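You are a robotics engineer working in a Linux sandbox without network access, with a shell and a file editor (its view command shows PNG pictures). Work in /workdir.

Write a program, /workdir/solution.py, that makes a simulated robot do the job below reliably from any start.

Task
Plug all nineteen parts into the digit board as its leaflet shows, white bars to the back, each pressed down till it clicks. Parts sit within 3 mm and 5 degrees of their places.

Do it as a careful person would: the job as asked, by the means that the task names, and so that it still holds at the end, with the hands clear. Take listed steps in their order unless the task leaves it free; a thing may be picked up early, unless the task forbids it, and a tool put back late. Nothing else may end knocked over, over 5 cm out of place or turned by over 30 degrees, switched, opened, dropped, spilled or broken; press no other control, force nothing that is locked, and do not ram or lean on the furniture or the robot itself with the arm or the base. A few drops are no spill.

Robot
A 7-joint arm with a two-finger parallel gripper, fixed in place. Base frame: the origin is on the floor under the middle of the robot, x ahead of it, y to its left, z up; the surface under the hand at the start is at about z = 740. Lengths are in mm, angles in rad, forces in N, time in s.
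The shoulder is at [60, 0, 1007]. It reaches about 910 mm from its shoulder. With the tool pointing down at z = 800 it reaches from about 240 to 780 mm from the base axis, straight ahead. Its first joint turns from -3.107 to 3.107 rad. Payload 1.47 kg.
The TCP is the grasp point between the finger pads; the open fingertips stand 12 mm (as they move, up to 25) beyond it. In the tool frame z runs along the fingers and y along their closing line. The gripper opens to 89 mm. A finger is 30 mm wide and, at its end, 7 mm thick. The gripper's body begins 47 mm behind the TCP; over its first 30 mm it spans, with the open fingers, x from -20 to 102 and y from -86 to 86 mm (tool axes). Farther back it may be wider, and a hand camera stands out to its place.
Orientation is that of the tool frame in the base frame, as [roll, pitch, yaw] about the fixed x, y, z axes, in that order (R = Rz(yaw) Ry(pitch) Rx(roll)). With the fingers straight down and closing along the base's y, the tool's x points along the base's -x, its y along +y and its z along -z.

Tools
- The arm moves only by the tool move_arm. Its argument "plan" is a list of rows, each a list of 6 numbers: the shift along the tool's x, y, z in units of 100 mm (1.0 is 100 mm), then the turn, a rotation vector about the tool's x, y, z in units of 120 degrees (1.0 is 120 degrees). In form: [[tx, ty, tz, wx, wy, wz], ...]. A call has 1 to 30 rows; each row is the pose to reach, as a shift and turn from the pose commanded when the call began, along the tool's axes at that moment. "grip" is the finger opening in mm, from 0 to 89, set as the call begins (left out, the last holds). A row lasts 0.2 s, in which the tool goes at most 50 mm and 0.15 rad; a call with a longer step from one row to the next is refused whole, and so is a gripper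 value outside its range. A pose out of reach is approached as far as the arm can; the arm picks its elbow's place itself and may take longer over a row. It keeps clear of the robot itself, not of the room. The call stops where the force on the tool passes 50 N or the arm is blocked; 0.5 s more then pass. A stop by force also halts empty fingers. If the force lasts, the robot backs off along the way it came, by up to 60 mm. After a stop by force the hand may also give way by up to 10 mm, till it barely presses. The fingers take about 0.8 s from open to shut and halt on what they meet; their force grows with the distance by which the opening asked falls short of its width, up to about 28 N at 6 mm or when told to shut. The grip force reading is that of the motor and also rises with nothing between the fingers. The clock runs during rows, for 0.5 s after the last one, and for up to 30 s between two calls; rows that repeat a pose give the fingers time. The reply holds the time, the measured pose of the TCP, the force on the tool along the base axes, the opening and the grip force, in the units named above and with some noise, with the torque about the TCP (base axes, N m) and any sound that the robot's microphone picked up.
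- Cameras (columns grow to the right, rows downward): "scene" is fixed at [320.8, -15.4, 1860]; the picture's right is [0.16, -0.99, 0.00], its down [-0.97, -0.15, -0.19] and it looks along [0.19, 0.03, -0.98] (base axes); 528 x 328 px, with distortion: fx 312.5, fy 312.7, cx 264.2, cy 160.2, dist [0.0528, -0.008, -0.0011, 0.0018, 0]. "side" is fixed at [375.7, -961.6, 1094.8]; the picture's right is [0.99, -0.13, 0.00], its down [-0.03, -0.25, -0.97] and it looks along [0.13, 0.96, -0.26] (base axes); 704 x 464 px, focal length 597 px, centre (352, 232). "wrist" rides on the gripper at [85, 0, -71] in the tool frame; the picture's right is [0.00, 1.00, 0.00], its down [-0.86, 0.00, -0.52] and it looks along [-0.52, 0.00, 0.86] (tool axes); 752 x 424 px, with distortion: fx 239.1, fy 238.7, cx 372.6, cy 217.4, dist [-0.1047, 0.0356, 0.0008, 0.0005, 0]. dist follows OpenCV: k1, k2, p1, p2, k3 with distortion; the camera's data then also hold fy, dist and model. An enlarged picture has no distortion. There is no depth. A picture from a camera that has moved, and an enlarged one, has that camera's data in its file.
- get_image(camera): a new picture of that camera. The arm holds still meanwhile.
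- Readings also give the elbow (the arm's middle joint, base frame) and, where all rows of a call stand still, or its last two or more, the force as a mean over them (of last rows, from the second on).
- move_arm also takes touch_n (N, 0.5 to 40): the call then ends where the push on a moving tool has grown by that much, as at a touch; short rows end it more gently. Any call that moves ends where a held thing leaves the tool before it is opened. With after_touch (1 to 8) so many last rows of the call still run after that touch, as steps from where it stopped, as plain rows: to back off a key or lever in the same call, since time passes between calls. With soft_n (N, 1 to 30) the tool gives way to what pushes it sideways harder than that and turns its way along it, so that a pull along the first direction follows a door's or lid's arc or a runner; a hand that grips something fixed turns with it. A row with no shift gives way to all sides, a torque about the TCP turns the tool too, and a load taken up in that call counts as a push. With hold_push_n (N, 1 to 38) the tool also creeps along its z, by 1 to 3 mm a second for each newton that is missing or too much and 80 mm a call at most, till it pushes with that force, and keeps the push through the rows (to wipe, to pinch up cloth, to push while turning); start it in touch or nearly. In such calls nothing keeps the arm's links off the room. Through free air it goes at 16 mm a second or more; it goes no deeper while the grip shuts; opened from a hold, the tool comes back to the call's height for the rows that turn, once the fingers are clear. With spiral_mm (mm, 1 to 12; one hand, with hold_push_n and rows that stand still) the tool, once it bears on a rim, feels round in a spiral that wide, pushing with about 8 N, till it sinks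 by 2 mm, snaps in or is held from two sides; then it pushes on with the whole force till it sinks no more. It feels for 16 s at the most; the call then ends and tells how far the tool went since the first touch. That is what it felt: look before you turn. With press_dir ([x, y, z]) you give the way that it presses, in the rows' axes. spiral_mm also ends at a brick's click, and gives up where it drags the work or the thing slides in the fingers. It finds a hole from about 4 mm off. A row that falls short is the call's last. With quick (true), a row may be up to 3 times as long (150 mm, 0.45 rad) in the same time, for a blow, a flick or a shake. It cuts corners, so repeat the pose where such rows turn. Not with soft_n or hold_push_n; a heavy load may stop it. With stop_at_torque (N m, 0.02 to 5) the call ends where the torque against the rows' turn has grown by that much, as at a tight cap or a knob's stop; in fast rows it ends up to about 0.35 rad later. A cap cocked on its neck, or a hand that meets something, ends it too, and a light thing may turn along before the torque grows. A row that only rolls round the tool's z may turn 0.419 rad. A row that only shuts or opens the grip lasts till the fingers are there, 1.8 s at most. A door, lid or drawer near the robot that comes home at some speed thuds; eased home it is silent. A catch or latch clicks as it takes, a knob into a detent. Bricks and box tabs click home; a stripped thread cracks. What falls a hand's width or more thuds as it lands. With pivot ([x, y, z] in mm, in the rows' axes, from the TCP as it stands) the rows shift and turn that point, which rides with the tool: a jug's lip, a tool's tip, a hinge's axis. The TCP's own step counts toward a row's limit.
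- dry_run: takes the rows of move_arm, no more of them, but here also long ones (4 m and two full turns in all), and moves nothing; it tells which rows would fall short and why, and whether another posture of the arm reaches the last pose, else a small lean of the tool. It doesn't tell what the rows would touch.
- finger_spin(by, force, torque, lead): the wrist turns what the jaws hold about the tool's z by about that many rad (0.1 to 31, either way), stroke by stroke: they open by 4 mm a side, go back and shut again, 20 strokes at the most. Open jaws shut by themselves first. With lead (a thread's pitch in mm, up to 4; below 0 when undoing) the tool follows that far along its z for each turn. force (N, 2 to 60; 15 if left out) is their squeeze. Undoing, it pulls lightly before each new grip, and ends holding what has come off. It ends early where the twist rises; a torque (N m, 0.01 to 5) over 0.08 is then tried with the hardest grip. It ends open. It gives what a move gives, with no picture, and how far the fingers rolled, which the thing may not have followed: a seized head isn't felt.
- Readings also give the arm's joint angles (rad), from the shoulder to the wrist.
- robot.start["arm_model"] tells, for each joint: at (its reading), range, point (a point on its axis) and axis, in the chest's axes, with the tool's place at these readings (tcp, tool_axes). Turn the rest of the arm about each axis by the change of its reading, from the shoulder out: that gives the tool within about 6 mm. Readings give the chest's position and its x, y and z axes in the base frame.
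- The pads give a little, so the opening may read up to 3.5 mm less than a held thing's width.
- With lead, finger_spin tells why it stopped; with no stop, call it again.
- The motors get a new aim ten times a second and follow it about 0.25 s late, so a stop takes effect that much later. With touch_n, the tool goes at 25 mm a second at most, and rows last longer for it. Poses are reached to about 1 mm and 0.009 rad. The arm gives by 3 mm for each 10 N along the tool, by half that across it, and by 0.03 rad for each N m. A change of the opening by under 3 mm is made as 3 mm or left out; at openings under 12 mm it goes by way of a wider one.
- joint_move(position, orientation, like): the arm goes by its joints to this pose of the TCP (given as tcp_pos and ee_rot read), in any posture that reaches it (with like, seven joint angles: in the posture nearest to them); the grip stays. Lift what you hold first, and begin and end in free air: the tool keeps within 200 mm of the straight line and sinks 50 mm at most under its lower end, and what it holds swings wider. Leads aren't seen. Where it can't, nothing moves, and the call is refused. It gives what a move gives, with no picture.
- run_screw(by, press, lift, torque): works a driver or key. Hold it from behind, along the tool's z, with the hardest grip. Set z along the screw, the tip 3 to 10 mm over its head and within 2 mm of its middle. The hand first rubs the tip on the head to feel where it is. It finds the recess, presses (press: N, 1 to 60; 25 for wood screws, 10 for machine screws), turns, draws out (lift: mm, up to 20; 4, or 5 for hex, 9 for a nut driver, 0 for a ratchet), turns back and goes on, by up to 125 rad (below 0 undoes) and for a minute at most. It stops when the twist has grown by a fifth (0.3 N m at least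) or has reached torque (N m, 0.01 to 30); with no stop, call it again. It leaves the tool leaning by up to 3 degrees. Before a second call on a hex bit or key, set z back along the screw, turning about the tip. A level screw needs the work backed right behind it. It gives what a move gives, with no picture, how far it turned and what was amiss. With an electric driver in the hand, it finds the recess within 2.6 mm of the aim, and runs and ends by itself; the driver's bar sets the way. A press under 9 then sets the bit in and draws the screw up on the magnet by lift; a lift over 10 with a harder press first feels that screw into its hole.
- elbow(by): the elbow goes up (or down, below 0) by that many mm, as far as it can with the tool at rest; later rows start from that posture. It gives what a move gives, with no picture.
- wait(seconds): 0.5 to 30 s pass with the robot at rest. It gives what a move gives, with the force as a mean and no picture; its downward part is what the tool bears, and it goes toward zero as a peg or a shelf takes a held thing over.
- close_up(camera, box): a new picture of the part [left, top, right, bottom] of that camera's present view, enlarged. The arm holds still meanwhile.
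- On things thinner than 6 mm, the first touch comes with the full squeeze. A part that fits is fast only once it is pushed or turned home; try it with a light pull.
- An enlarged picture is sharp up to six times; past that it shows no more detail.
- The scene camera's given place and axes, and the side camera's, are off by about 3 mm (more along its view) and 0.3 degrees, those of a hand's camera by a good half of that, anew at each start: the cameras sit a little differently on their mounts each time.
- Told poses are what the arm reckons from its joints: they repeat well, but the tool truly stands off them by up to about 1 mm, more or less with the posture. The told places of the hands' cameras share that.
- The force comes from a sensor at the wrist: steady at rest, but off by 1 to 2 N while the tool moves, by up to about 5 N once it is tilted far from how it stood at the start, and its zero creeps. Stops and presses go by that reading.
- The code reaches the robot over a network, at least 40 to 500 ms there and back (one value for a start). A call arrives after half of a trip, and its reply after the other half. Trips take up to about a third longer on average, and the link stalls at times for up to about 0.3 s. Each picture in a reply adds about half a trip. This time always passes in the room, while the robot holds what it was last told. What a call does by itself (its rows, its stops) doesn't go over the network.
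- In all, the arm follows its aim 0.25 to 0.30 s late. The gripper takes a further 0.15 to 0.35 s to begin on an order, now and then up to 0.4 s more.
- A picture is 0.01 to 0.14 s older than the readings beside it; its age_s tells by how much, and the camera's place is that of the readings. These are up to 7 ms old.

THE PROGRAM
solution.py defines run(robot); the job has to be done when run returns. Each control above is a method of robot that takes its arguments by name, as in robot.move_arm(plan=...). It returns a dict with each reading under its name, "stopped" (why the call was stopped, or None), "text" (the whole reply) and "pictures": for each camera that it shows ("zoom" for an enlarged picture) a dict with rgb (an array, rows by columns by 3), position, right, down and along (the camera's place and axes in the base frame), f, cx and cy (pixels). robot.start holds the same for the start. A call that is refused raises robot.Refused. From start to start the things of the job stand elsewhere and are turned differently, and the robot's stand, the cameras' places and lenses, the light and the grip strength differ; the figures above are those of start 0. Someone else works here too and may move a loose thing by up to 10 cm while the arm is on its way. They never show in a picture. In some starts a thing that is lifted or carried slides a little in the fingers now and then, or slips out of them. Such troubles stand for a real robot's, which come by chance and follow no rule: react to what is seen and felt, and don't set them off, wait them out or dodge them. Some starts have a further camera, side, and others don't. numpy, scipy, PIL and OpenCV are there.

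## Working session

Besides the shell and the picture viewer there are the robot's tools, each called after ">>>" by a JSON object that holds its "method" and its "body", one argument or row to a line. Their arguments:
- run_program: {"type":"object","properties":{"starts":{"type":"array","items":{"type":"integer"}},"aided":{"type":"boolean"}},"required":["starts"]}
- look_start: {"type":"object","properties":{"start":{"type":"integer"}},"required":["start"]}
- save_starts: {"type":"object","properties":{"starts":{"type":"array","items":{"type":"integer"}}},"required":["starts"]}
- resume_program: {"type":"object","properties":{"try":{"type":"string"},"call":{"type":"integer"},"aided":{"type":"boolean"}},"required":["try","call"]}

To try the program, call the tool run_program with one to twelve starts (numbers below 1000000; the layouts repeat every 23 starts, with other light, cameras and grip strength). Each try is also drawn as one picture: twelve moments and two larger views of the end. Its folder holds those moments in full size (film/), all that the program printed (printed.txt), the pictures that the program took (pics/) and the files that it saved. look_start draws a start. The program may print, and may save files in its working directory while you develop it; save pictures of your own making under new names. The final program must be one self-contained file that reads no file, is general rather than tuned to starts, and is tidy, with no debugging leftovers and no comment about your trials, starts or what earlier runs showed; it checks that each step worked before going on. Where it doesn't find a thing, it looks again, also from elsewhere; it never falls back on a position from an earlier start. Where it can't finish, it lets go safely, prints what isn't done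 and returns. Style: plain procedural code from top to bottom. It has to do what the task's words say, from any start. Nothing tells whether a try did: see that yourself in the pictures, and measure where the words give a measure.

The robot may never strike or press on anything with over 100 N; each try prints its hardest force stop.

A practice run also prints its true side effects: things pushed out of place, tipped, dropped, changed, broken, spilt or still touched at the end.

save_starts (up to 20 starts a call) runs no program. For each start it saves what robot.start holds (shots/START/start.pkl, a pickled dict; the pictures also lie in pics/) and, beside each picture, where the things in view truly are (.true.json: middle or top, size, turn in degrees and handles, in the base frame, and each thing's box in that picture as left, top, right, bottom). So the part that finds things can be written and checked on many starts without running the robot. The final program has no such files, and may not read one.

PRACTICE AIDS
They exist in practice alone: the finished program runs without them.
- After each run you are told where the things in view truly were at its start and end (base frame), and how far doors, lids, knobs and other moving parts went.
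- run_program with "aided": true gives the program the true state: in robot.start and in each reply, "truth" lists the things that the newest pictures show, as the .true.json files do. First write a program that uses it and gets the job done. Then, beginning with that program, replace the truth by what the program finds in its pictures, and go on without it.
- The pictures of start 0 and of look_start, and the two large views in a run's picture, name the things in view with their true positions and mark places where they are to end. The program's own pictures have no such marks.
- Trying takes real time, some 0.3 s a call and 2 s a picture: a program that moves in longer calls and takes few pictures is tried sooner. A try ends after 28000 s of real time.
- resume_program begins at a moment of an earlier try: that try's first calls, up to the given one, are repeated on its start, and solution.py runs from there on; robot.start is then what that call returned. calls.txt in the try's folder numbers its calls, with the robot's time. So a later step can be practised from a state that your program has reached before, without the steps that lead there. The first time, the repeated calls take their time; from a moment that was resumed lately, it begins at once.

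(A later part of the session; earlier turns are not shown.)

```bash
cd /workdir; cat src/10_head.py src/20_pictures.py src/30_fit.py
```

```text
"""Plug the nineteen parts into the digit board in the leaflet's order.

Lengths are in mm. A pose is a 4 x 4 matrix, and a box is a pose with a low and a high corner.
A part's frame has its origin in the middle of the body's underside, z away from the pins and y along
the pair of pins; plugged in, it has the axes of the board, whose x points to the back and whose y
points to the left.
"""
from functools import lru_cache
from itertools import product
from types import SimpleNamespace

import cv2
import numpy as np
from scipy import ndimage
from scipy.linalg import block_diag
from scipy.optimize import least_squares
from scipy.spatial import cKDTree
from scipy.spatial.transform import Rotation

# The kit: body size, pins, and the box of what sits on top (middle x, length, width, height).
PAIR = [(0, -9.5), (0, 9.5)]
KINDS = {
    "display": ((62, 44, 19), [(22, -14), (22, 14), (-22, 0)], (-4, 46, 32, 8)),
    "decoder": ((58, 42, 20), [(20, -12), (20, 12), (-8, -12), (-20, 12)], (-2, 22, 11, 7)),
    "beige": ((14, 32, 20), PAIR, (0, 5, 16, 4)),
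    "green": ((18, 32, 20), PAIR, (0, 11, 11, 6)),
    "blue": ((14, 32, 20), PAIR, (0, 5, 16, 4)),
    "black": ((12, 30, 22), PAIR, (0, 2, 19, 0.3)),
    "red": ((12, 30, 22), PAIR, (0, 2, 19, 0.3)),
    "rack": ((262, 118, 20), [], (0, 0, 0, 0)),
}
PIN_LENGTH, PIN_RADIUS, BEVEL = 14.0, 2.0, 1.2

# The leaflet's steps: which part goes where on the board. Columns are filled from the back.
PLACES = (
    [("display", 0, -118), ("decoder", 0, 22)]
    + [("beige", x, -46) for x in range(84, -85, -28)]
    + [("green", x, 84) for x in range(63, -64, -42)]
    + [("blue", x, 138) for x in range(63, -64, -42)]
    + [("red", 72, 22), ("black", -72, 22)]
)
SOCKETS = np.array([(x + a, y + b, 0) for kind, x, y in PLACES for a, b in KINDS[kind][1]], float)
BOARD_LENGTH, BOARD_WIDTH, BOARD_HEIGHT = 224.0, 330.0, 24.0
TABLE_GUESS = 740.0

# Heights over the table for the hand's lowest point: where swings begin and end, and on the way.
SWING_HEIGHT, PASSING_HEIGHT = 72.0, 58.0

# Grades of a part's fit to the pictures.
SURE, LIKELY, POSSIBLE = 2.05, 1.6, 1.0

UP, DOWN = np.array([0.0, 0.0, 1.0]), np.diag([1.0, -1.0, -1.0])

# What the program knows of the arm and the bench.
arm = SimpleNamespace()
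bench = SimpleNamespace()
dice = np.random.default_rng(1)


class Setback(Exception):
    """A step didn't work; the caller makes the hand safe and tries again."""


class Refusal(Setback):
    """The robot wouldn't begin a move."""


# ---------------------------------------------------------------- geometry

def turn(axis, degrees):
    return Rotation.from_euler(axis, degrees, degrees=True).as_matrix()


def pose(rotation=np.eye(3), position=(0, 0, 0)):
    """One pose, or a stack of them where the arguments are stacks."""
    rotation, position = np.asarray(rotation, float), np.asarray(position, float)
    result = np.zeros(np.broadcast_shapes(rotation.shape[:-2], position.shape[:-1]) + (4, 4))
    result[..., :3, :3], result[..., :3, 3], result[..., 3, 3] = rotation, position, 1
    return result


def squared_up(axes):
    """The rotation whose columns are closest to three axes given with rounding errors."""
    return Rotation.from_matrix(np.transpose(axes)).as_matrix()


def shifted(frame, by):
    return pose(position=by) @ frame


def carry(frame, points):
    """Points given in a frame, expressed in that frame's parent."""
    points = np.asarray(points, float)
    origin = frame[..., None, :3, 3] if frame.ndim > 2 and points.ndim > 1 else frame[..., :3, 3]
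    return points @ np.swapaxes(frame[..., :3, :3], -1, -2) + origin


def nudged(frame, step, about=(0, 0, 0)):
    """The frame shifted by step[:3] and turned by step[3:] round a point, all in its own axes."""
    step = np.asarray(step, float)
    rotation = Rotation.from_rotvec(step[..., 3:].reshape(-1, 3)).as_matrix().reshape(step.shape[:-1] + (3, 3))
    return frame @ pose(rotation, step[..., :3] + about - rotation @ np.asarray(about, float))


def angle_between(a, b):
    trace = np.einsum("...ij,...ij->...", a[..., :3, :3], b[..., :3, :3])
    return np.degrees(np.arccos(np.clip((trace - 1) / 2, -1, 1)))


def length(vectors):
    return np.sqrt(np.einsum("...i,...i->...", vectors, vectors))


def unit(vectors):
    return vectors / (length(vectors)[..., None] + 1e-9)


def box(frame, low, high):
    return frame, np.minimum(low, high).astype(float), np.maximum(low, high).astype(float)


def box_faces(low, high, spacing, inset=False):
    """Points on the six faces of a box, with their normals and the area that each stands for."""
    low, high = np.array(low, float), np.array(high, float)
    counts = np.maximum(np.ceil((high - low) / spacing), 1).astype(int)
    cells = (high - low) / counts
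    ticks = [a + (np.arange(n) + 0.5) * c if inset else np.linspace(a, b, n + 1)
             for a, b, n, c in zip(low, high, counts, cells)]
    rows = []
    for axis, side in product(range(3), (-1, 1)):
        lines = [[high[k] if side > 0 else low[k]] if k == axis else ticks[k] for k in range(3)]
        rows += [(*point, *(side * np.eye(3)[axis]), cells.prod() / cells[axis]) for point in product(*lines)]
    rows = np.array(rows)
    return rows[:, :3], rows[:, 3:6], rows[:, 6]


def skin(boxes, spacing):
    """Points all over some boxes."""
    return np.unique(np.vstack([carry(frame, box_faces(low, high, spacing)[0]) for frame, low, high in boxes]), axis=0)


def distance_to(points, boxes, limit=30.0):
    """How far each point is from the nearest box, negative inside one, and no more than limit."""
    flat = points.reshape(-1, 3)
    result, (x, y, z) = np.full(len(flat), float(limit)), np.ascontiguousarray(flat.T)
    for frame, low, high in boxes:
        middle, half = carry(frame, (low + high) / 2), (high - low) / 2
        span = abs(frame[:3, :3]) @ half + limit
        near = np.flatnonzero((z < middle[2] + span[2]) & (abs(x - middle[0]) < span[0]) & (abs(y - middle[1]) < span[1]))
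        if len(near):
            beyond = abs((flat[near] - middle) @ frame[:3, :3]) - half
            inside = np.minimum(np.maximum(np.maximum(beyond[:, 0], beyond[:, 1]), beyond[:, 2]), 0)
            result[near] = np.minimum(result[near], length(np.maximum(beyond, 0)) + inside)
    return result.reshape(points.shape[:-1])


def boxes_near(points, boxes, reach):
    return [solid for solid in boxes if distance_to(points, [solid], reach).min() < reach]


def first_hit(eye, rays, boxes):
    """After how many times its own length each ray from the eye meets a box."""
    result = np.full(rays.shape[:-1], 1e4).ravel()
    for frame, low, high in boxes:
        start = frame[:3, :3].T @ (eye - frame[:3, 3])
        rate = 1 / (frame[:3, :3].T @ rays.reshape(-1, 3).T + 1e-9)
        a, b = (low - start)[:, None] * rate, (high - start)[:, None] * rate
        enter, leave = np.minimum(a, b).max(0), np.maximum(a, b).min(0)
        result = np.where((enter < leave) & (leave > 0), np.minimum(result, enter), result)
    return result.reshape(rays.shape[:-1])


def hidden(points, eye, boxes):
    return first_hit(eye, points - eye, boxes) < 1


# ---------------------------------------------------------------- the shapes of things

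def is_large(kind):
    return len(KINDS[kind][1]) > 2


def body_middle(kind):
    return np.array([0, 0, KINDS[kind][0][2] / 2])


def part_boxes(kind, frame=np.eye(4)):
    """The body, what sits on top, and the pins."""
    (x, y, z), pins, (middle, top_x, top_y, top_z) = KINDS[kind]
    return [box(frame, (-x / 2, -y / 2, 0), (x / 2, y / 2, z)),
            box(frame, (middle - top_x / 2, -top_y / 2, z), (middle + top_x / 2, top_y / 2, z + top_z))] + [
        box(frame, (a - PIN_RADIUS, b - PIN_RADIUS, -PIN_LENGTH), (a + PIN_RADIUS, b + PIN_RADIUS, 0)) for a, b in pins]


@lru_cache(None)
def part_skin(kind):
    return skin(part_boxes(kind), 7.0)


def finger_tip(width):
    """How far the fingertips stand beyond the TCP; they move on an arc."""
    return np.sqrt(55 ** 2 - (width / 2 - 9) ** 2) - 30


def finger_boxes(width, frame=np.eye(4)):
    half, tip = width / 2, finger_tip(width)
    return [box(frame, (-across, side * (half + inner), tip - back), (across, side * (half + outer), tip - front))
            for side in (-1, 1) for across, inner, outer, front, back in ((15, 0, 7, 0, 42), (9, 7, 13.5, 10.5, 42))]


def hand_boxes(width):
    """The hand behind the fingers: the linkage, the body, the plug box, the camera and its stalk."""
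    half, tip, same = width / 2, finger_tip(width), np.eye(4)
    return [box(same, (-16, -half - 24, tip - 60), (16, half + 24, tip - 40)),
            box(same, (-16, -half - 44, -82), (16, half + 44, tip - 58)),
            box(same, (-27, -50, -100), (27, 50, -44)),
            box(same, (-40, -44, -280), (40, 44, -100)),
            box(same, (-56, -17, -120), (-30, 17, -81)),
            box(pose(turn("y", -31), (92, 0, -83)), (-15, -16, -14), (15, 16, 14)),
            box(pose(turn("y", 45), (65, 0, -122)), (-9, -9, -42), (9, 9, 42))]


def over_board(point, margin):
    return bool((abs(carry(np.linalg.inv(bench.board), point)[:2]) - margin < (BOARD_LENGTH / 2, BOARD_WIDTH / 2)).all())


def new_part(kind, frame, quality, failures=()):
    """A loose part; its failures are the tool's poses with which it has been tried."""
    return SimpleNamespace(kind=kind, frame=frame, middle=carry(frame, body_middle(kind)), quality=quality, failures=list(failures))


def fixed_boxes():
    """The table, the board with its feet, the racks, the leaflets and the parts that are plugged in."""
    x, y, board = BOARD_LENGTH / 2, BOARD_WIDTH / 2, bench.board
    return ([box(board, (-900, -900, -200), (900, 900, -BOARD_HEIGHT)), box(board, (-x, -y, -200), (x, y, 0))]
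            + [box(board, (a * x, b * 125, -40), (a * (x + 20), b * 149, 4 - BOARD_HEIGHT)) for a, b in product((-1, 1), repeat=2)]
            + [part_boxes("rack", rack)[0] for rack in bench.racks] + bench.leaflets
            + [solid for kind, frame in bench.plugged for solid in part_boxes(kind, frame)[:2]])


def loose_boxes(but=None):
    """The clutter and the loose parts, except for shadows that might be the black link."""
    parts = [part for part in bench.parts if part is not but and (part.kind != "black" or part.quality > LIKELY)]
    return bench.clutter + [solid for part in parts for solid in part_boxes(part.kind, part.frame)]


# ---------------------------------------------------------------- pictures

def make_view(picture, hand=()):
    """A picture with the places of its camera and the tool, and the fingers that stand in it."""
    told = pose(squared_up([picture[key] for key in ("right", "down", "along")]), picture["position"])
    return SimpleNamespace(rgb=np.asarray(picture["rgb"], np.float32), told=told, frame=corrected(told), tool=arm.pose,
                           focal=picture["f"], centre=np.array([picture["cx"], picture["cy"]]),
                           maps={}, hand=list(hand), screens=[], grazing=0.0, rim=0.0)


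def corrected(told):
    """A told pose of the hand's camera, put right by the calibration."""
    return shifted(told, -arm.camera_offset) @ arm.camera_error


def project(view, points):
    local = (points - view.frame[:3, 3]) @ view.frame[:3, :3]
    return local[..., :2] * (view.focal / np.maximum(local[..., 2:], 1)) + view.centre


def rays_through(view, pixels):
    flat = (np.asarray(pixels, float) - view.centre) / view.focal
    return np.concatenate([flat, np.ones_like(flat[..., :1])], -1) @ view.frame[:3, :3].T


def on_level(view, pixels, height):
    """Where the rays through these pixels meet a level plane."""
    rays = rays_through(view, pixels)
    return view.frame[:3, 3] + rays * ((height - view.frame[2, 3]) / rays[..., 2:])


def pixel_grid(view, stride):
    return np.stack(np.meshgrid(*(np.arange(0, size, stride) for size in view.rgb.shape[1::-1])), -1)


def in_picture(view, pixels, margin=1):
    (rows, columns), u, v = view.rgb.shape[:2], pixels[..., 0], pixels[..., 1]
    return (u >= margin) & (v >= margin) & (u < columns - margin) & (v < rows - margin)


def sample(image, pixels):
    """The image's values at any array of places, interpolated."""
    count = pixels.size // 2
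    grid = np.zeros((count // 256 + 1, 256, 2), np.float32)
    grid.reshape(-1, 2)[:count] = np.clip(pixels.reshape(-1, 2), -9, 9999)
    values = cv2.remap(image, grid, None, cv2.INTER_LINEAR, borderMode=cv2.BORDER_REPLICATE)
    return values.reshape((-1,) + image.shape[2:])[:count].reshape(pixels.shape[:-1] + image.shape[2:])


def showing(views, point, margin=14.0):
    """The views that have a point and so many mm round it in the picture, the nearest first."""
    ranges = [length(view.frame[:3, 3] - point) for view in views]
    return [views[k] for k in np.argsort(ranges) if in_picture(views[k], project(views[k], point), margin * views[k].focal / ranges[k])]


def facing(views, point, solids, claimed=(), size=55.0, most=4, margin=14.0):
    """The nearest views that show a point, each with the solids that may hide its surroundings and their depth.

    What the claimed boxes explain in a picture counts as hidden too.
    """
    chosen = showing(views, point, margin)[:most]
    for view in chosen:
        eye, grid = view.frame[:3, 3], pixel_grid(view, 2)
        line = np.linspace(point, eye, 16)[:-2]
        view.screens = boxes_near(line, [*solids, *claimed, *view.hand], size)
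        near = length(grid - project(view, point)) < size * view.focal / length(eye - point)
        view.depth = np.full(near.shape, 1e4, np.float32)
        rays = rays_through(view, grid[near])
        free = first_hit(eye, rays, boxes_near(point, claimed, 2 * size)) == 1e4
        view.depth[near] = first_hit(eye, rays, view.screens) * free
    return chosen


def log_colour(view):
    """The logarithm of each channel, relative to the board's white."""
    if "log" not in view.maps:
        view.maps["log"] = np.log(cv2.GaussianBlur(view.rgb, (0, 0), 0.9) / bench.white + 0.03).astype(np.float32)
    return view.maps["log"]


def table_light(view):
    """How bright the table is in this picture, or would be; paper is about twice as bright."""
    grid = pixel_grid(view, 12)
    paper = first_hit(view.frame[:3, 3], rays_through(view, grid), fixed_boxes()[1:2] + bench.leaflets) < 1e4
    return np.percentile(sample(log_colour(view), grid)[..., 1] - 0.55 * paper, 60)


def pixels_for(view, size):
    """About how many pixels so many mm on the table take up."""
    return int(size * view.focal / max(view.frame[2, 3] - bench.table, 150)) | 1


def near_brass(view, size):
    return cv2.dilate(colour_map(view, "brass"), cv2.getStructuringElement(cv2.MORPH_ELLIPSE, (pixels_for(view, size),) * 2))


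def darkness(view, light):
    """How much darker each pixel is than its surroundings, beyond the shade at the foot of the board and the racks."""
    eye, rays = view.frame[:3, 3], rays_through(view, pixel_grid(view, 2))
< truncated lines 346-403 >


@lru_cache(None)
def edge_samples(kind):
    """Points along the body's rounded edges, with the normals of the two faces that meet there."""
    _, low, high = part_boxes(kind)[0]
    rows = []
    for along, first, second in product(range(3), (-1, 1), (-1, 1)):
        one, two = first * np.eye(3)[(along + 1) % 3], second * np.eye(3)[(along + 2) % 3]
        corner = np.where(one + two > 0, high - BEVEL, low + BEVEL)
        for corner[along] in np.arange(low[along] + 2, high[along] - 1.9, max(1.5, (high - low).max() / 40)):
            rows.append((*corner, *one, *two))
    return np.hsplit(np.array(rows), 3)


def coverage(kind, poses, views):
    """For each pose, how much of the body is seen in its own colour, and how much in another."""
    points, normals, areas = face_samples(kind)
    points, facets = np.vstack([points.T, np.ones(len(points))]).astype(np.float32), (normals.T * areas).astype(np.float32)
    right, wrong = np.zeros((2, len(poses)))
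    for view in views:
        local = (np.linalg.inv(view.frame) @ poses)[:, :3]
        sight = np.einsum("nij,ni->nj", local[:, :, :3], -unit(local @ np.append(body_middle(kind), 1)))
        weights = np.maximum(sight.astype(np.float32) @ facets, 0)
        lens = np.array([[view.focal, 0, view.centre[0]], [0, view.focal, view.centre[1]], [0, 0, 1]])
        u, v, depth = (np.swapaxes(lens @ local, 0, 1).astype(np.float32).reshape(-1, 4) @ points).reshape(3, len(poses), -1)
        u, v = u / depth, v / depth
        seen = depth < cv2.remap(view.depth, u / 2, v / 2, cv2.INTER_NEAREST)
        colour = cv2.remap(colour_map(view, kind), u, v, cv2.INTER_LINEAR) * seen
        right += (weights * colour).sum(1)
        wrong += (weights * (np.float32(0.9) * seen + np.float32(0.1) - colour)).sum(1)
    return right / len(views), wrong / len(views)


def best_covers(kind, poses, views, spread, keep=20, rounds=8):
    """Improves the most promising poses by ever smaller random steps; the best come first."""
    poses = poses[np.argsort(np.subtract(*coverage(kind, poses, views)))[-keep:]]
    for scale in np.geomspace(1, 0.25, rounds):
        steps = dice.normal(size=(len(poses), 12, 6)) * spread * scale
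        steps[:, 0] = 0
        tries = nudged(poses[:, None], steps, body_middle(kind))
        scores = np.subtract(*coverage(kind, tries.reshape(-1, 4, 4), views)).reshape(len(poses), -1)
        poses = tries[np.arange(len(poses)), scores.argmax(1)]
    return poses[np.argsort(-scores.max(1))]


def outline(kind, frame, view):
    """Points on the body's visible edges: place, direction across the edge, and whether on the silhouette."""
    corners, one, two = edge_samples(kind)
    eye = view.frame[:3, 3]
    sight = unit(carry(np.linalg.inv(frame), eye) - corners)
    a, b = (one * sight).sum(1, keepdims=True), (two * sight).sum(1, keepdims=True)
    outer, inner = a * b <= 0, np.minimum(a, b) > 0.06
    across = unit(np.where(outer, abs(b) * one + abs(a) * two, b * one - a * two))
    points = corners + np.where(outer, (BEVEL - view.rim) * across, BEVEL * unit(one + two))
    grazed = ((a > 0) & (a < view.grazing)) | ((b > 0) & (b < view.grazing))
    placed, (_, low, high) = carry(frame, points), part_boxes(kind)[1]
    seen = ((outer | inner) & ~grazed)[:, 0] & in_picture(view, project(view, placed), 4)
    seen &= ~hidden(placed, eye, view.screens + [box(frame, low + (-1, -1, 0.5), high + (1, 1, 0.5))])
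    return points[seen], across[seen], outer[seen, 0]


def profiles(kind, frame, view, reach):
    """Across each outline point, at offsets up to reach mm: the picture's slope, and how well the colours suit an edge."""
    points, across, outer = outline(kind, frame, view)
    pixels = project(view, carry(frame, points))
    per_mm = (project(view, carry(frame, points + 0.1 * across)) - pixels) * 10
    scale = view.focal / length(frame[:3, 3] - view.frame[:3, 3])
    step = max(0.1, 0.5 / scale)
    wide = int(round(max(0.7, 2 / scale) / step))
    offsets = np.arange(-int(reach / step) - wide - 1, int(reach / step) + wide + 2) * step
    lines = pixels[:, None] + per_mm[:, None] * offsets[:, None]
    colours, inside = np.exp(sample(log_colour(view), lines) / 2), sample(colour_map(view, kind), lines)
    slope = length(colours[:, wide + 1:1 - wide] - colours[:, wide - 1:-1 - wide]) / (step * scale)
    before, after = inside[:, :-2 * wide], inside[:, 2 * wide:]
    suits = np.where(outer[:, None], (before + 0.1) * (1.2 - after), np.minimum(before, after) + 0.1)
    return points, across, outer, offsets[wide:-wide], slope, np.minimum(suits, 1)


def refine(kind, frame, views, slack=(5, 5, 5, 0.3, 0.3, 0.3), reaches=(2.5, 2.0, 1.5, 1.0, 0.8)):
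    """Moves the pose till the outline lies on the pictures' edges.

    slack tells how far it may be off: along and about each of its axes, or as a covariance matrix.
    """
    middle, moved = body_middle(kind), np.zeros(6)
    stiffness = np.linalg.inv(slack if np.ndim(slack) == 2 else np.diag(np.square(slack)))
    for reach in reaches:
        normal, pull = stiffness.copy(), -stiffness @ moved
        for view in views:
            points, across, outer, offsets, slope, suits = profiles(kind, frame, view, reach)
            index = np.arange(len(points))
            best = np.argmax((slope * suits * np.exp(-(offsets / reach) ** 2))[:, 1:-1], 1) + 1
            a, b, c = slope[index, best - 1], slope[index, best], slope[index, best + 1]
            found = offsets[best] + (offsets[1] - offsets[0]) * np.clip((a - c) / np.minimum(2 * (a - 2 * b + c), -1e-9), -1, 1)
            weights = np.clip(b * suits[index, best] / 0.03, 0, 1) ** 2 * np.where(outer, 1, 0.5)
            weights = weights / (1 + (found / (0.4 * reach)) ** 2) ** 2 / 0.4 ** 2
            jacobian = np.hstack([across, np.cross(points - middle, across)])
            normal += jacobian.T * weights @ jacobian
            pull += jacobian.T @ (weights * found)
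        step = np.linalg.solve(normal, pull)
        frame, moved = nudged(frame, step, middle), moved + step
    return frame


def edge_support(kind, frame, views):
    """What share of the outline lies on crisp edges, as opposed to plain surfaces and soft shadows."""
    hits, count = 0.0, 10.0
    for view in views:
        pixel = length(frame[:3, 3] - view.frame[:3, 3]) / view.focal
        tolerance = max(0.4, pixel)
        _, _, outer, offsets, slope, suits = profiles(kind, frame, view, tolerance + 3 * pixel)
        peak = ((slope - 1.5 * np.minimum(slope[:, :1], slope[:, -1:])) * np.sqrt(suits))[:, abs(offsets) <= tolerance].max(1)
        crisp = np.clip(peak / 0.008, 0, 1) * (abs(offsets[(slope * suits).argmax(1)]) < tolerance + pixel)
        weights = np.where(outer, 1, 0.5)
        hits, count = hits + weights @ crisp, count + weights.sum()
    return hits / count


def marks_seen(kind, frame, views):
    """From -1 to 1, how well the pins, and the white bar, resistor or button, show where this pose has them."""
    (size_x, _, size_z), pins, top = KINDS[kind]
    shafts = carry(frame, [(x, y, -z) for x, y in pins for z in (3, 5, 7, 9, 11)])
    if is_large(kind):
        crown = carry(frame, [(size_x / 2 - 5, y, size_z + 0.1) for y in range(-14, 15, 2)])
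    else:
        crown = carry(frame, [(0, y, size_z + top[3] + 0.1) for y in range(-4, 5, 2)])
    total, count = 0.0, 2.0
    for view in views:
        eye, screens = view.frame[:3, 3], view.screens + part_boxes(kind, frame)[:1 + is_large(kind)]
        across = np.cross(unit(shafts - eye), frame[:3, 2])
        lines = project(view, shafts[:, None] + unit(across)[:, None] * np.array([-3.6, -1.4, -0.7, 0, 0.7, 1.4, 3.6])[:, None])
        light = sample(log_colour(view), lines).mean(-1)
        left, right = light[:, 1:-1] - light[:, :1], light[:, 1:-1] - light[:, -1:]
        ridge = np.maximum(np.minimum(left, right), 0.6 * np.minimum(-left, -right)).max(1)
        weights = length(across) * (in_picture(view, lines[:, 3]) & ~hidden(shafts, eye, screens))
        total, count = total + weights @ (np.clip(ridge / 0.1, 0, 2) - 1), count + weights.sum()
        pixels = project(view, crown)
        shown = sample(colour_map(view, "bar"), pixels) if is_large(kind) else 1 - sample(colour_map(view, kind), pixels)
        weights = (top[3] > 1) * (in_picture(view, pixels) & ~hidden(crown, eye, screens)) * max(unit(eye - crown[0]) @ frame[:3, 2], 0)
        total, count = total + weights @ (2 * shown - 1), count + weights.sum()
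    return total / count


def agreement(kind, frame, views):
    """What share of a part's visible body has its colour at this pose, and how much of it is visible."""
    right, wrong = np.ravel(coverage(kind, frame[None], views))
    return right / (right + wrong + 0.02), right + wrong


def graded(kind, frame, views, others):
    """A part at this pose, with a grade for how well it suits the pictures and rests on what is there."""
    ground = boxes_near(frame[:3, 3], fixed_boxes(), 70)
    surface = carry(frame, part_skin(kind))
    solid = surface[part_skin(kind)[:, 2] >= 0] if frame[2, 2] > 0.85 else surface
    sunk, afloat = -distance_to(solid, ground).min(), distance_to(surface, ground + others).min()
    fill, support, marks = agreement(kind, frame, views)[0], edge_support(kind, frame, views), marks_seen(kind, frame, views)
    quality = fill + support + 0.4 * marks - 0.08 * max(sunk - 2, afloat - 2, 0)
    return new_part(kind, frame, quality)


def laid_flat(kind, frame, views):
    """The nearest pose with a face level, resting on the table or the board if it is about to."""
    axis = np.sign(frame[2, :3]) * (abs(frame[2, :3]) == abs(frame[2, :3]).max())
    frame = nudged(frame, np.r_[0, 0, 0, np.cross(axis, frame[2, :3])], body_middle(kind))
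    gap = min(bench.table + np.array([0, BOARD_HEIGHT]) - carry(frame, part_skin(kind))[:, 2].min(), key=abs)
    rests = abs(gap) < 2.5
    slack = np.r_[np.where(rests * axis, 0.01, 2), np.where(axis, 0.05, 1e-4)]
    return refine(kind, shifted(frame, rests * gap * UP), views, slack, (1.0, 0.8))


def judged(kind, frame, views, others):
    """The part that a rough pose leads to, once refined and turned the way that its marks show."""
    for _ in range(3):
        frame, before = refine(kind, frame, views, reaches=(2.5, 2.5, 2.0, 1.5)), frame
        if length(frame[:3, 3] - before[:3, 3]) + 0.3 * angle_between(frame, before) < 2:
            break
    twists = np.pi * (np.eye(4, 3, -1) if is_large(kind) else np.outer(np.arange(0, 4, 1 if kind == "green" else 2) / 2, (0, 1, 0)))
    flips = [refine(kind, flip, views, (2, 2, 2, 0.04, 0.04, 0.04), (1.5, 1.0, 0.8))
             for flip in nudged(frame, np.hstack([0 * twists, twists]), body_middle(kind))]
    part = max((graded(kind, flip, views, others) for flip in flips), key=lambda part: part.quality)
    if abs(part.frame[2, :3]).max() > np.cos(np.radians(5)):
        flat = graded(kind, laid_flat(kind, part.frame, views), views, others)
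        if flat.quality > part.quality - 0.06:
            return flat
    return part


def rough_poses(kind, seed, views):
    """Poses at which a part near a point covers its colour in the views: a flat one, then any others."""
    sight = unit(sum(unit(view.frame[:3, 3] - seed) for view in views))
    spread = np.repeat([4.0 if is_large(kind) else 2.0, 0.12], 3)

    def scattered(rotations):
        heights = dice.uniform(bench.table + 5, max(seed[2], bench.table + 22) + 8, len(rotations))
        middles = seed + np.outer((heights - seed[2]) / sight[2], sight) + dice.normal(size=(len(heights), 3)) * spread[:3]
        return pose(rotations, middles - rotations @ body_middle(kind))

    resting = np.eye(3) if is_large(kind) else turn("y", 90)
    flat = scattered(turn("z", np.arange(0.0, 360, 1)) @ resting)
    yield best_covers(kind, flat, views, spread * (1, 1, 1, *abs(resting[2])), keep=6)[0]
    anyhow = best_covers(kind, scattered(Rotation.random(1000, random_state=dice).as_matrix()), views, spread, keep=36)
    distinct = []
    for frame in best_covers(kind, anyhow, views, spread / 2, keep=20):
        if all(abs(frame[:3, :3].T @ other[:3, :3]).trace() < 2.93 for other in distinct):
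            distinct.append(frame)
            yield frame


def fit_part(kind, seed, views, others, guess=None):
    """The likeliest part near a point; the search ends early where the answer is clear either way."""
    options = [] if guess is None else [judged(kind, guess, views, others)]
    poses = rough_poses(kind, seed, views)
    for hopeless in (-9, -9, 0.6, 0.9, 1.0, 1.1, 1.1):
        best = max((part.quality for part in options), default=0)
        frame = next(poses, None) if hopeless < best < SURE else None
        if frame is None:
            break
        options.append(judged(kind, frame, views, others))
    return max(options, key=lambda part: part.quality)


def seeds_of(kind, points, share):
    """The middles of the lumps of a part's size in a grid of votes, the clearest first."""
    size = 13 if is_large(kind) else 4
    level = ndimage.uniform_filter(share, (size, size, 1))
    level -= 0.5 * ndimage.uniform_filter(share, (size + 16, size + 16, 1)) + 0.01 * np.arange(share.shape[2])
    level += dice.uniform(0, 1e-4, level.shape)
    peaks = (level == ndimage.maximum_filter(level, (size + 1, size + 1, 11))) & (level > (0.12 if is_large(kind) else 0.25))
    return points[peaks][np.argsort(-level[peaks])][:8 + 2 * sum(kind == place[0] for place in PLACES)]


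def find_parts(views, low, high, kinds, guesses, others):
    """The parts of these kinds that the views show between two corners, trying the guesses first.

    The others are known parts, which are not looked for.
    """
    parts, doubtful = [], []

    def claimed():
        known = bench.plugged + [(part.kind, part.frame) for part in others + parts]
        return [solid for kind, frame in known for solid in part_boxes(kind, frame)[:2]]

    def consider(kind, seed, guess=None):
        near = facing(views, seed, fixed_boxes(), claimed()) if distance_to(seed, claimed()) > 3 else []
        if len(near) > 1:
            part = fit_part(kind, seed, near, claimed(), guess)
            if part.quality > POSSIBLE and distance_to(part.middle, claimed()) > 3:
                (parts if part.quality > LIKELY else doubtful).append(part)

    for old in guesses:
        consider(old.kind, old.middle, old.frame)
    axes = np.arange(low[0], high[0], 4.0), np.arange(low[1], high[1], 4.0), bench.table + np.array([7, 14, 22, 31, 42, 54])
    points = np.stack(np.meshgrid(*axes, indexing="ij"), -1)
    shares, counts = vote(views, points, kinds, fixed_boxes()[1:], claimed())
    for kind, share in zip(kinds, shares * (counts > 1)):
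        for seed in seeds_of(kind, points, share):
            consider(kind, seed)
    for part in sorted(doubtful, key=lambda part: -part.quality):
        if distance_to(part.middle, claimed()) > 5:
            parts.append(part)
    return parts
```

```bash
cd /workdir; sed -n 92,146p src/20_pictures.py; sed -n 1,12p src/30_fit.py; cat src/40_arm.py
```

```text
    return int(size * view.focal / max(view.frame[2, 3] - bench.table, 150)) | 1


def near_brass(view, size):
    return cv2.dilate(colour_map(view, "brass"), cv2.getStructuringElement(cv2.MORPH_ELLIPSE, (pixels_for(view, size),) * 2))


def darkness(view, light):
    """How much darker each pixel is than its surroundings, beyond the shade at the foot of the board and the racks."""
    eye, rays = view.frame[:3, 3], rays_through(view, pixel_grid(view, 2))
    walls = fixed_boxes()[1:2] + [part_boxes("rack", rack)[0] for rack in bench.racks]
    met = eye + rays * first_hit(eye, rays, fixed_boxes()[:1] + walls)[..., None]
    shade = sum(0.7 * np.exp(-np.maximum(distance_to(met, [wall], 40), 0) / 10) for wall in walls) * (met[..., 2] < bench.table + 19)
    lit = np.minimum(light + cv2.resize(shade.astype(np.float32), light.shape[::-1]), 0.1)
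    around = np.maximum(ndimage.grey_closing(cv2.blur(lit, (5, 5)), pixels_for(view, 55)), -0.45)
    return around - lit + 0.4 * near_brass(view, 13) + near_brass(view, 3)


def colour_map(view, name):
    """From 0 to 1, how much each pixel looks like the named material."""
    if name not in view.maps:
        r, g, b = cv2.split(log_colour(view))
        red, warm, light = r - g, g - b, np.maximum(np.maximum(r, g), b) - table_light(view)
        rust, tint = red - warm / 2, np.hypot(red, warm)
        margins = {
            "display": lambda: [(rust - 0.27) / 0.1, (warm - 0.25 * red) / 0.1],
            "decoder": lambda: [(warm - 0.55) / 0.15, (-0.1 - rust) / 0.06],
            "beige": lambda: [(warm - 0.15) / 0.06, (0.028 - rust) / 0.04, (rust + 0.12) / 0.06, (light + 1.3) / 0.3],
            "green": lambda: [(-0.22 - red) / 0.15, (warm - 0.08) / 0.1],
            "blue": lambda: [(-0.22 - warm) / 0.12, (0.6 * red - warm) / 0.1],
            "red": lambda: [(red - 0.45) / 0.2, (0.25 * red - warm) / 0.1],
            "black": lambda: [(darkness(view, light) - 0.36) / 0.25, (np.clip(-light - 0.45, 0.3, 0.55) + near_brass(view, 3) - tint) / 0.1],
            "brass": lambda: [(g - ndimage.grey_opening(g, pixels_for(view, 6)) - 0.35) / 0.15, (warm - 0.28) / 0.1, (0.1 - rust) / 0.1],
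            "rack": lambda: [(warm - 0.2) / 0.06, (rust - 0.025) / 0.04, (0.27 - rust) / 0.1],
            "bar": lambda: [(0.25 - tint) / 0.1, (light + 0.7) / 0.2],
            "paper": lambda: [(light - 0.2) / 0.2, (0.2 - tint) / 0.1],
            "thing": lambda: [np.maximum(tint - 0.25, np.minimum(light - 0.25, g - ndimage.grey_opening(g, 55) - 0.3)) / 0.1],
        }[name]()
        view.maps[name] = np.clip(0.5 + np.min(margins, 0), 0, 1).astype(np.float32)
    return view.maps[name]


def vote(views, points, names, solids, claimed=()):
    """For each material, the mean over the views in which a point is in sight, and how many those are."""
    sums, counts = np.zeros((len(names),) + points.shape[:-1]), np.zeros(points.shape[:-1])
    for view in views:
        eye, pixels, rays = view.frame[:3, 3], project(view, points), rays_through(view, pixel_grid(view, 3))
        depth = first_hit(eye, rays, solids + view.hand) * (first_hit(eye, rays, claimed) == 1e4)
        seen = in_picture(view, pixels, 2)
        columns, rows = np.round(pixels[seen] / 3).astype(int).T
        seen[seen] = (points[seen] - eye) @ view.frame[:3, 2] < depth[rows, columns]
        counts += seen
        for total, name in zip(sums, names):
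            total[seen] += sample(colour_map(view, name), pixels[seen])
    return sums / np.maximum(counts, 1), counts


# ---------------------------------------------------------------- the pose of a part

@lru_cache(None)
def face_samples(kind):
    """Points on the body where it shows its own colour, with normals and shares of a typical view's area."""
    (_, low, high), (_, top_low, top_high) = part_boxes(kind)[:2]
    points, normals, areas = box_faces(low, high, max(4.0, (high - low).max() / 12), inset=True)
    bare = ~((points >= top_low - 0.5) & (points <= top_high + 0.5)).all(1)
    if is_large(kind):
        bare &= (normals[:, 2] < 1) | (points[:, 0] < high[0] - 8)


# ---------------------------------------------------------------- the arm

def learn_arm(robot):
    start, model = robot.start, robot.start["arm_model"]
    chest = pose(squared_up(start["chest axes"]), start["chest position"])
    arm.robot, arm.at, arm.held, arm.asked = robot, np.array(model["at"]), None, start["width"]
    arm.low, arm.high = np.transpose(model["range"]) + [[0.15], [-0.15]]
    arm.points, arm.axes = carry(chest, model["point"]), unit(np.array(model["axis"]) @ chest[:3, :3].T)
    arm.tool = chest @ pose(squared_up(model["tool_axes"]), model["tcp"])
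    note(start)
    arm.aim, arm.lens = arm.pose, start["pictures"]["wrist"]
    arm.camera_offset, arm.camera_error = np.zeros(3), np.eye(4)
    arm.camera = np.linalg.inv(arm.pose) @ make_view(arm.lens).told


def note(reply):
    arm.pose = pose(Rotation.from_euler("xyz", reply["ee_rot"]).as_matrix(), reply["tcp_pos"])
    arm.angles, arm.width = np.array(reply["joint angles"]), reply["width"]


def command(control, target, **arguments):
    """Runs one move, keeps track of the commanded pose, and notices a part that has left the fingers."""
    try:
        reply = control(**arguments)
    except arm.robot.Refused as refusal:
        raise Refusal(f"a move was refused: {refusal}") from None
    note(reply)
    if not reply["stopped"] and "hold_push_n" not in arguments and length(arm.pose[:3, 3] - target[:3, 3]) > 1.5:
        note(arm.robot.wait(seconds=1))
    arm.aim = arm.pose if reply["stopped"] or length(arm.pose[:3, 3] - target[:3, 3]) > 1.5 else target
    if arm.held and arm.width < arm.held.width - 3:
        arm.held, bench.stale = None, bench.stale or over_board(arm.pose[:3, 3], 50)
        raise Setback("the part slipped")
    return reply


def chain(angles):
    """For a stack of postures: the tool's poses, and a point on each joint's axis with its direction."""
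    frames, points, axes = pose(position=np.zeros((len(angles), 3))), [], []
    for point, axis, change in zip(arm.points, arm.axes, (angles - arm.at).T):
        points.append(carry(frames, point))
        axes.append(frames[:, :3, :3] @ axis)
        frames = nudged(frames, np.outer(change, [0, 0, 0, *axis]), point)
    return frames @ arm.tool, np.stack(points, 1), np.stack(axes, 1)


def from_stand(points):
    return length(points[..., :2] - arm.points[0, :2])


def solve_angles(targets, angles):
    """Postures near the given ones that reach the targets with the elbow up, and their strain (infinite if none)."""
    angles, freedom = np.array(angles, float), np.array([1, 1, 0.03, 1, 1, 1, 1])
    reached, active = np.zeros(len(angles), bool), np.arange(len(angles))
    for _ in range(25):
        frames, points, axes = chain(angles[active])
        twist = Rotation.from_matrix(targets[active, :3, :3] @ np.swapaxes(frames[:, :3, :3], 1, 2)).as_rotvec()
        errors = np.hstack([(targets[active, :3, 3] - frames[:, :3, 3]) / 300, twist])
        rates = np.concatenate([np.cross(axes, frames[:, None, :3, 3] - points) / 300, axes], 2)
        weighted = rates * freedom[:, None]
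        steps = weighted @ np.linalg.solve(np.swapaxes(rates, 1, 2) @ weighted + 2e-4 * np.eye(6), errors[..., None])
        steps = steps[..., 0] * 0.5 / np.maximum(abs(steps).max(1), 0.5)
        angles[active] = np.clip(angles[active] + steps, arm.low, arm.high)
        reached[active] = abs(errors).max(1) < 1e-3
        active = active[~reached[active]]
        if not len(active):
            break
    frames, points, _ = chain(angles)
    stretch, room = length(points[:, 5] - arm.points[1]), np.minimum(angles - arm.low, arm.high - angles)
    leeway = np.minimum(from_stand(carry(frames, hand_skin(50, 300))).min(1), stretch - 60)
    strain = (0.2 * abs(angles[:, 4]) + 2 * abs(angles[:, 2]) + 3 * np.maximum(0.25 - room, 0).sum(1)
              + np.maximum(stretch - 600, 0) / 30 + np.maximum(215 - leeway, 0) / 25)
    possible = reached & (leeway > 160) & (stretch < 642) & (points[:, 5, 2] > bench.table + 95)
    return angles, np.where(possible, strain, np.inf)


def postures(targets):
    """The most comfortable posture for each target, and its strain."""
    seeds = np.array([[0, 0, 0, 1.2, roll, bend, 0] for roll, bend in ((0, 1.2), (0, -0.8), (1.5, 1.0), (-1.5, 1.0))])
    goals, angles = np.repeat(targets, len(seeds), 0), np.tile(seeds, (len(targets), 1))
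    wrists = carry(goals, (0, 0, -250)) - arm.points[1]
    angles[:, 0] = np.arctan2(wrists[:, 1], wrists[:, 0])
    left = np.swapaxes(chain(angles)[0], 1, 2)[:, :3, :3] @ goals[:, :3, :3]
    angles[:, 6] = np.arctan2(left[:, 1, 0] - left[:, 0, 1], left[:, 0, 0] + left[:, 1, 1])
    angles, strain = solve_angles(goals, np.clip(angles, arm.low, arm.high))
    best = np.arange(len(targets)) * len(seeds) + strain.reshape(len(targets), -1).argmin(1)
    return angles[best], strain[best]


@lru_cache(None)
def hand_skin(width, spacing):
    return skin(hand_boxes(width), spacing)


@lru_cache(None)
def finger_skin(width, spacing):
    return skin(finger_boxes(width), spacing)


def moving_points():
    """Points all over the hand and what it holds, in the tool's frame."""
    width = round(arm.width)
    held = [carry(arm.held.frame, part_skin(arm.held.kind))] if arm.held else []
    return np.vstack([hand_skin(width, 30), finger_skin(width, 30)] + held)


def raised(tools, points):
    """The poses straight above at which these points of the tool are high enough for a swing."""
    lift = np.maximum(bench.table + SWING_HEIGHT - carry(tools, points)[..., 2].min(-1), 0)
    return shifted(tools, lift[..., None] * UP)


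def reaching(tools, points):
    """Postures above some poses from which the arm can glide down to them, and the strain of that."""
    angles, strain = postures(raised(tools, points))
    below, strain_below = solve_angles(tools, angles)
    return angles, np.maximum(strain, strain_below) + 3 * np.maximum(abs(below - angles).max(1) - 0.5, 0)


def follow(path, **options):
    """Takes the tool through some poses, one to a row; tells whether a touch ended that."""
    ways = np.linalg.inv(arm.aim) @ path
    rows = np.hstack([ways[:, :3, 3] / 100, np.degrees(Rotation.from_matrix(ways[:, :3, :3]).as_rotvec()) / 120])
    stopped = command(arm.robot.move_arm, path[-1], plan=rows.tolist(), **options)["stopped"]
    if (stopped and "touch_n" not in options) or (not stopped and length(arm.pose[:3, 3] - path[-1, :3, 3]) > 8):
        raise Setback("the hand didn't get where it was sent")
    return bool(stopped)


def glide(target, pace=40.0, **options):
    """A straight move of the tool, pace mm to a row; tells whether a touch ended it."""
    way = np.linalg.inv(arm.aim) @ target
    step = np.r_[way[:3, 3], Rotation.from_matrix(way[:3, :3]).as_rotvec()]
    count = int(min(30, 1 + max(length(step[:3]) / pace, length(step[3:]) / 0.1)))
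    return follow(nudged(arm.aim, np.outer(np.arange(1, count + 1) / count, step)), **options)


def set_grip(width):
    if abs(width - arm.asked) > 1:
        arm.asked = float(np.clip(width, 0, 89))
        command(arm.robot.move_arm, arm.aim, plan=[[0.0] * 6], grip=arm.asked)


def rise(pace=40.0):
    target = raised(arm.aim, moving_points())
    if target[2, 3] > arm.aim[2, 3] + 1:
        glide(target, pace)


def route_to(goal):
    """The postures through which the joints reach a goal with the hand clear of everything."""
    count, points = 400, moving_points()
    spread = np.linspace(0, 1, count)[:, None] * (0.3, 0.5, 0, 0.7, 0.7, 0.7, 0.5)
    vias = np.clip((arm.angles + goal) / 2 + dice.normal(size=(count, 7)) * spread, arm.low, arm.high)
    shares = np.linspace(0, 1, 10)[:, None]
    paths = np.stack([arm.angles + shares * (vias - arm.angles)[:, None], vias[:, None] + shares * (goal - vias)[:, None]], 1)
    tools = chain(paths.reshape(-1, 7))[0].reshape(count, 2, -1, 4, 4)
    places = tools[..., :3, 3]

    def permitted(legs):
        straight = legs[..., :1, :] + np.linspace(0, 1, legs.shape[-2])[:, None] * (legs[..., -1:, :] - legs[..., :1, :])
        sag = np.minimum(legs[..., 0, 2], legs[..., -1, 2]) - legs[..., 2].min(-1)
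        return (sag < 40) & (length(legs - straight).max(-1) < 170)

    costs = length(np.diff(places, axis=2)).sum((1, 2)) + 3 * places[..., 2].max((1, 2)) + 100 * length(vias - vias[0])
    costs += 2000 * ~permitted(places).all(1) - 400 * (np.arange(count) == 0)
    for index in np.argsort(costs):
        swept = carry(tools[index].reshape(-1, 4, 4), points)
        room = np.min([swept[..., 2] - bench.table - PASSING_HEIGHT, distance_to(swept, bench.leaflets) - 20,
                       from_stand(swept) - 160], (0, 2))
        if room.min() > min(0, room[0] - 2, room[-1] - 2):
            return [goal] if index == 0 and permitted(places[0].reshape(-1, 3)) else [vias[index], goal]
    raise Setback("no clear way was found")


def trace(target, angles):
    """Follows the way of a joint move in rows, which may fold the arm further."""
    tools = chain(np.linspace(arm.angles, angles, 300))[0]
    steps = np.maximum(length(np.diff(tools[:, :3, 3], axis=0)) / 36, angle_between(tools[1:], tools[:-1]) / 6.5)
    path = np.concatenate([tools[1:][np.diff(np.floor(np.cumsum(steps)), prepend=0) > 0], target[None]])
    for first in range(0, len(path), 20):
        follow(path[first:first + 20])


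def swing(target, angles):
    """Moves by the joints to a pose in free air."""
    for posture in route_to(angles):
        tool = target if posture is angles else chain(posture[None])[0][0]
        place, orientation = tool[:3, 3].tolist(), Rotation.from_matrix(tool[:3, :3]).as_euler("xyz").tolist()
        try:
            if command(arm.robot.joint_move, tool, position=place, orientation=orientation, like=posture.tolist())["stopped"]:
                raise Setback("a swing was stopped")
        except Refusal:
            trace(tool, posture)


def travel(target, angles=None):
    """Goes up, swings over by the joints, and glides down to the target."""
    rise()
    if angles is None:
        angles, strain = (result[0] for result in reaching(target[None], moving_points()))
        if not np.isfinite(strain):
            raise Setback("a pose is out of reach")
    above = raised(target, moving_points())
    angles = solve_angles(above[None], angles[None])[0][0]
    if length(arm.aim[:3, 3] - above[:3, 3]) + angle_between(arm.aim, above) > 0.1:
        swing(above, angles)
    if above[2, 3] > target[2, 3] + 0.01:
        glide(target, 25)


# ---------------------------------------------------------------- looking

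def photograph(point, half_width):
    """An enlarged picture from the hand's camera round a point; half_width is in pixels of the plain picture."""
    lens = arm.lens
    local = carry(np.linalg.inv(arm.pose @ arm.camera), point)
    flat = np.clip(local[:2] / max(local[2], 1), -1.3, 1.3)
    bulge = 1 + lens["dist"][0] * (flat @ flat) + lens["dist"][1] * (flat @ flat) ** 2
    size = np.array(np.shape(lens["rgb"])[1::-1])
    half = half_width * size / size[0]
    middle = np.clip(flat * bulge * lens["f"] + (lens["cx"], lens["cy"]), half, size - half)
    corners = [int(value) for value in (*(middle - half), *(middle + half))]
    picture = arm.robot.close_up(camera="wrist", box=corners)["pictures"]["zoom"]
    return make_view(picture, finger_boxes(arm.width, arm.pose))


def viewpoints(point, distance, yaws=(0, -50, 50)):
    """Reachable tool poses with a point well inside the picture: poses, postures, ways to the camera, and strain."""
    bearing = np.degrees(np.arctan2(*(point - arm.points[0])[1::-1]))
    slants = [(0, 0)] + list(product((16, 34), range(0, 360, 45)))
    sights = np.array([turn("z", heading) @ turn("y", slant) @ UP for slant, heading in slants])
    rotations = np.array([turn("z", bearing + yaw) @ turn("y", -tilt) @ DOWN for yaw in yaws for tilt in range(-15, 56, 10)])
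    sights, rotations = np.repeat(sights, len(rotations), 0), np.tile(rotations, (len(sights), 1, 1))
    tools = pose(rotations, point + distance * sights - rotations @ arm.camera[:3, 3])
    local = carry(np.linalg.inv(tools @ arm.camera), point)
    off_centre = length((local[:, :2] / local[:, 2:] + (0, 0.38)) * (0.5, 1))
    placed = carry(tools, moving_points())
    usable = (off_centre < 0.2) & (placed[..., 2].min(1) > bench.table + SWING_HEIGHT)
    usable[usable] = distance_to(placed[usable], bench.leaflets).min(1) > 25
    if not usable.any():
        raise Setback("there is nowhere to look from")
    angles, strain = postures(tools[usable])
    return tools[usable], angles, sights[usable], strain + 2 * off_centre[usable]


def look(point, distance, half_width, costs, yaws=(0, -50, 50)):
    """A picture of a point from the viewpoint that a function of the way to the camera and the posture likes best."""
    tools, angles, sights, strain = viewpoints(point, distance, yaws)
    costs = costs(sights) + 0.3 * strain + 0.1 * length(angles - arm.angles)
    for index in np.argsort(costs)[:3]:
        if np.isfinite(costs[index]):
            try:
                travel(tools[index], angles[index])
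                return [photograph(point, half_width)]
            except Setback as setback:
                print(f"Trying another viewpoint: {setback}.")
    return []


def from_above(sights):
    return 3 * length(sights - UP)
```

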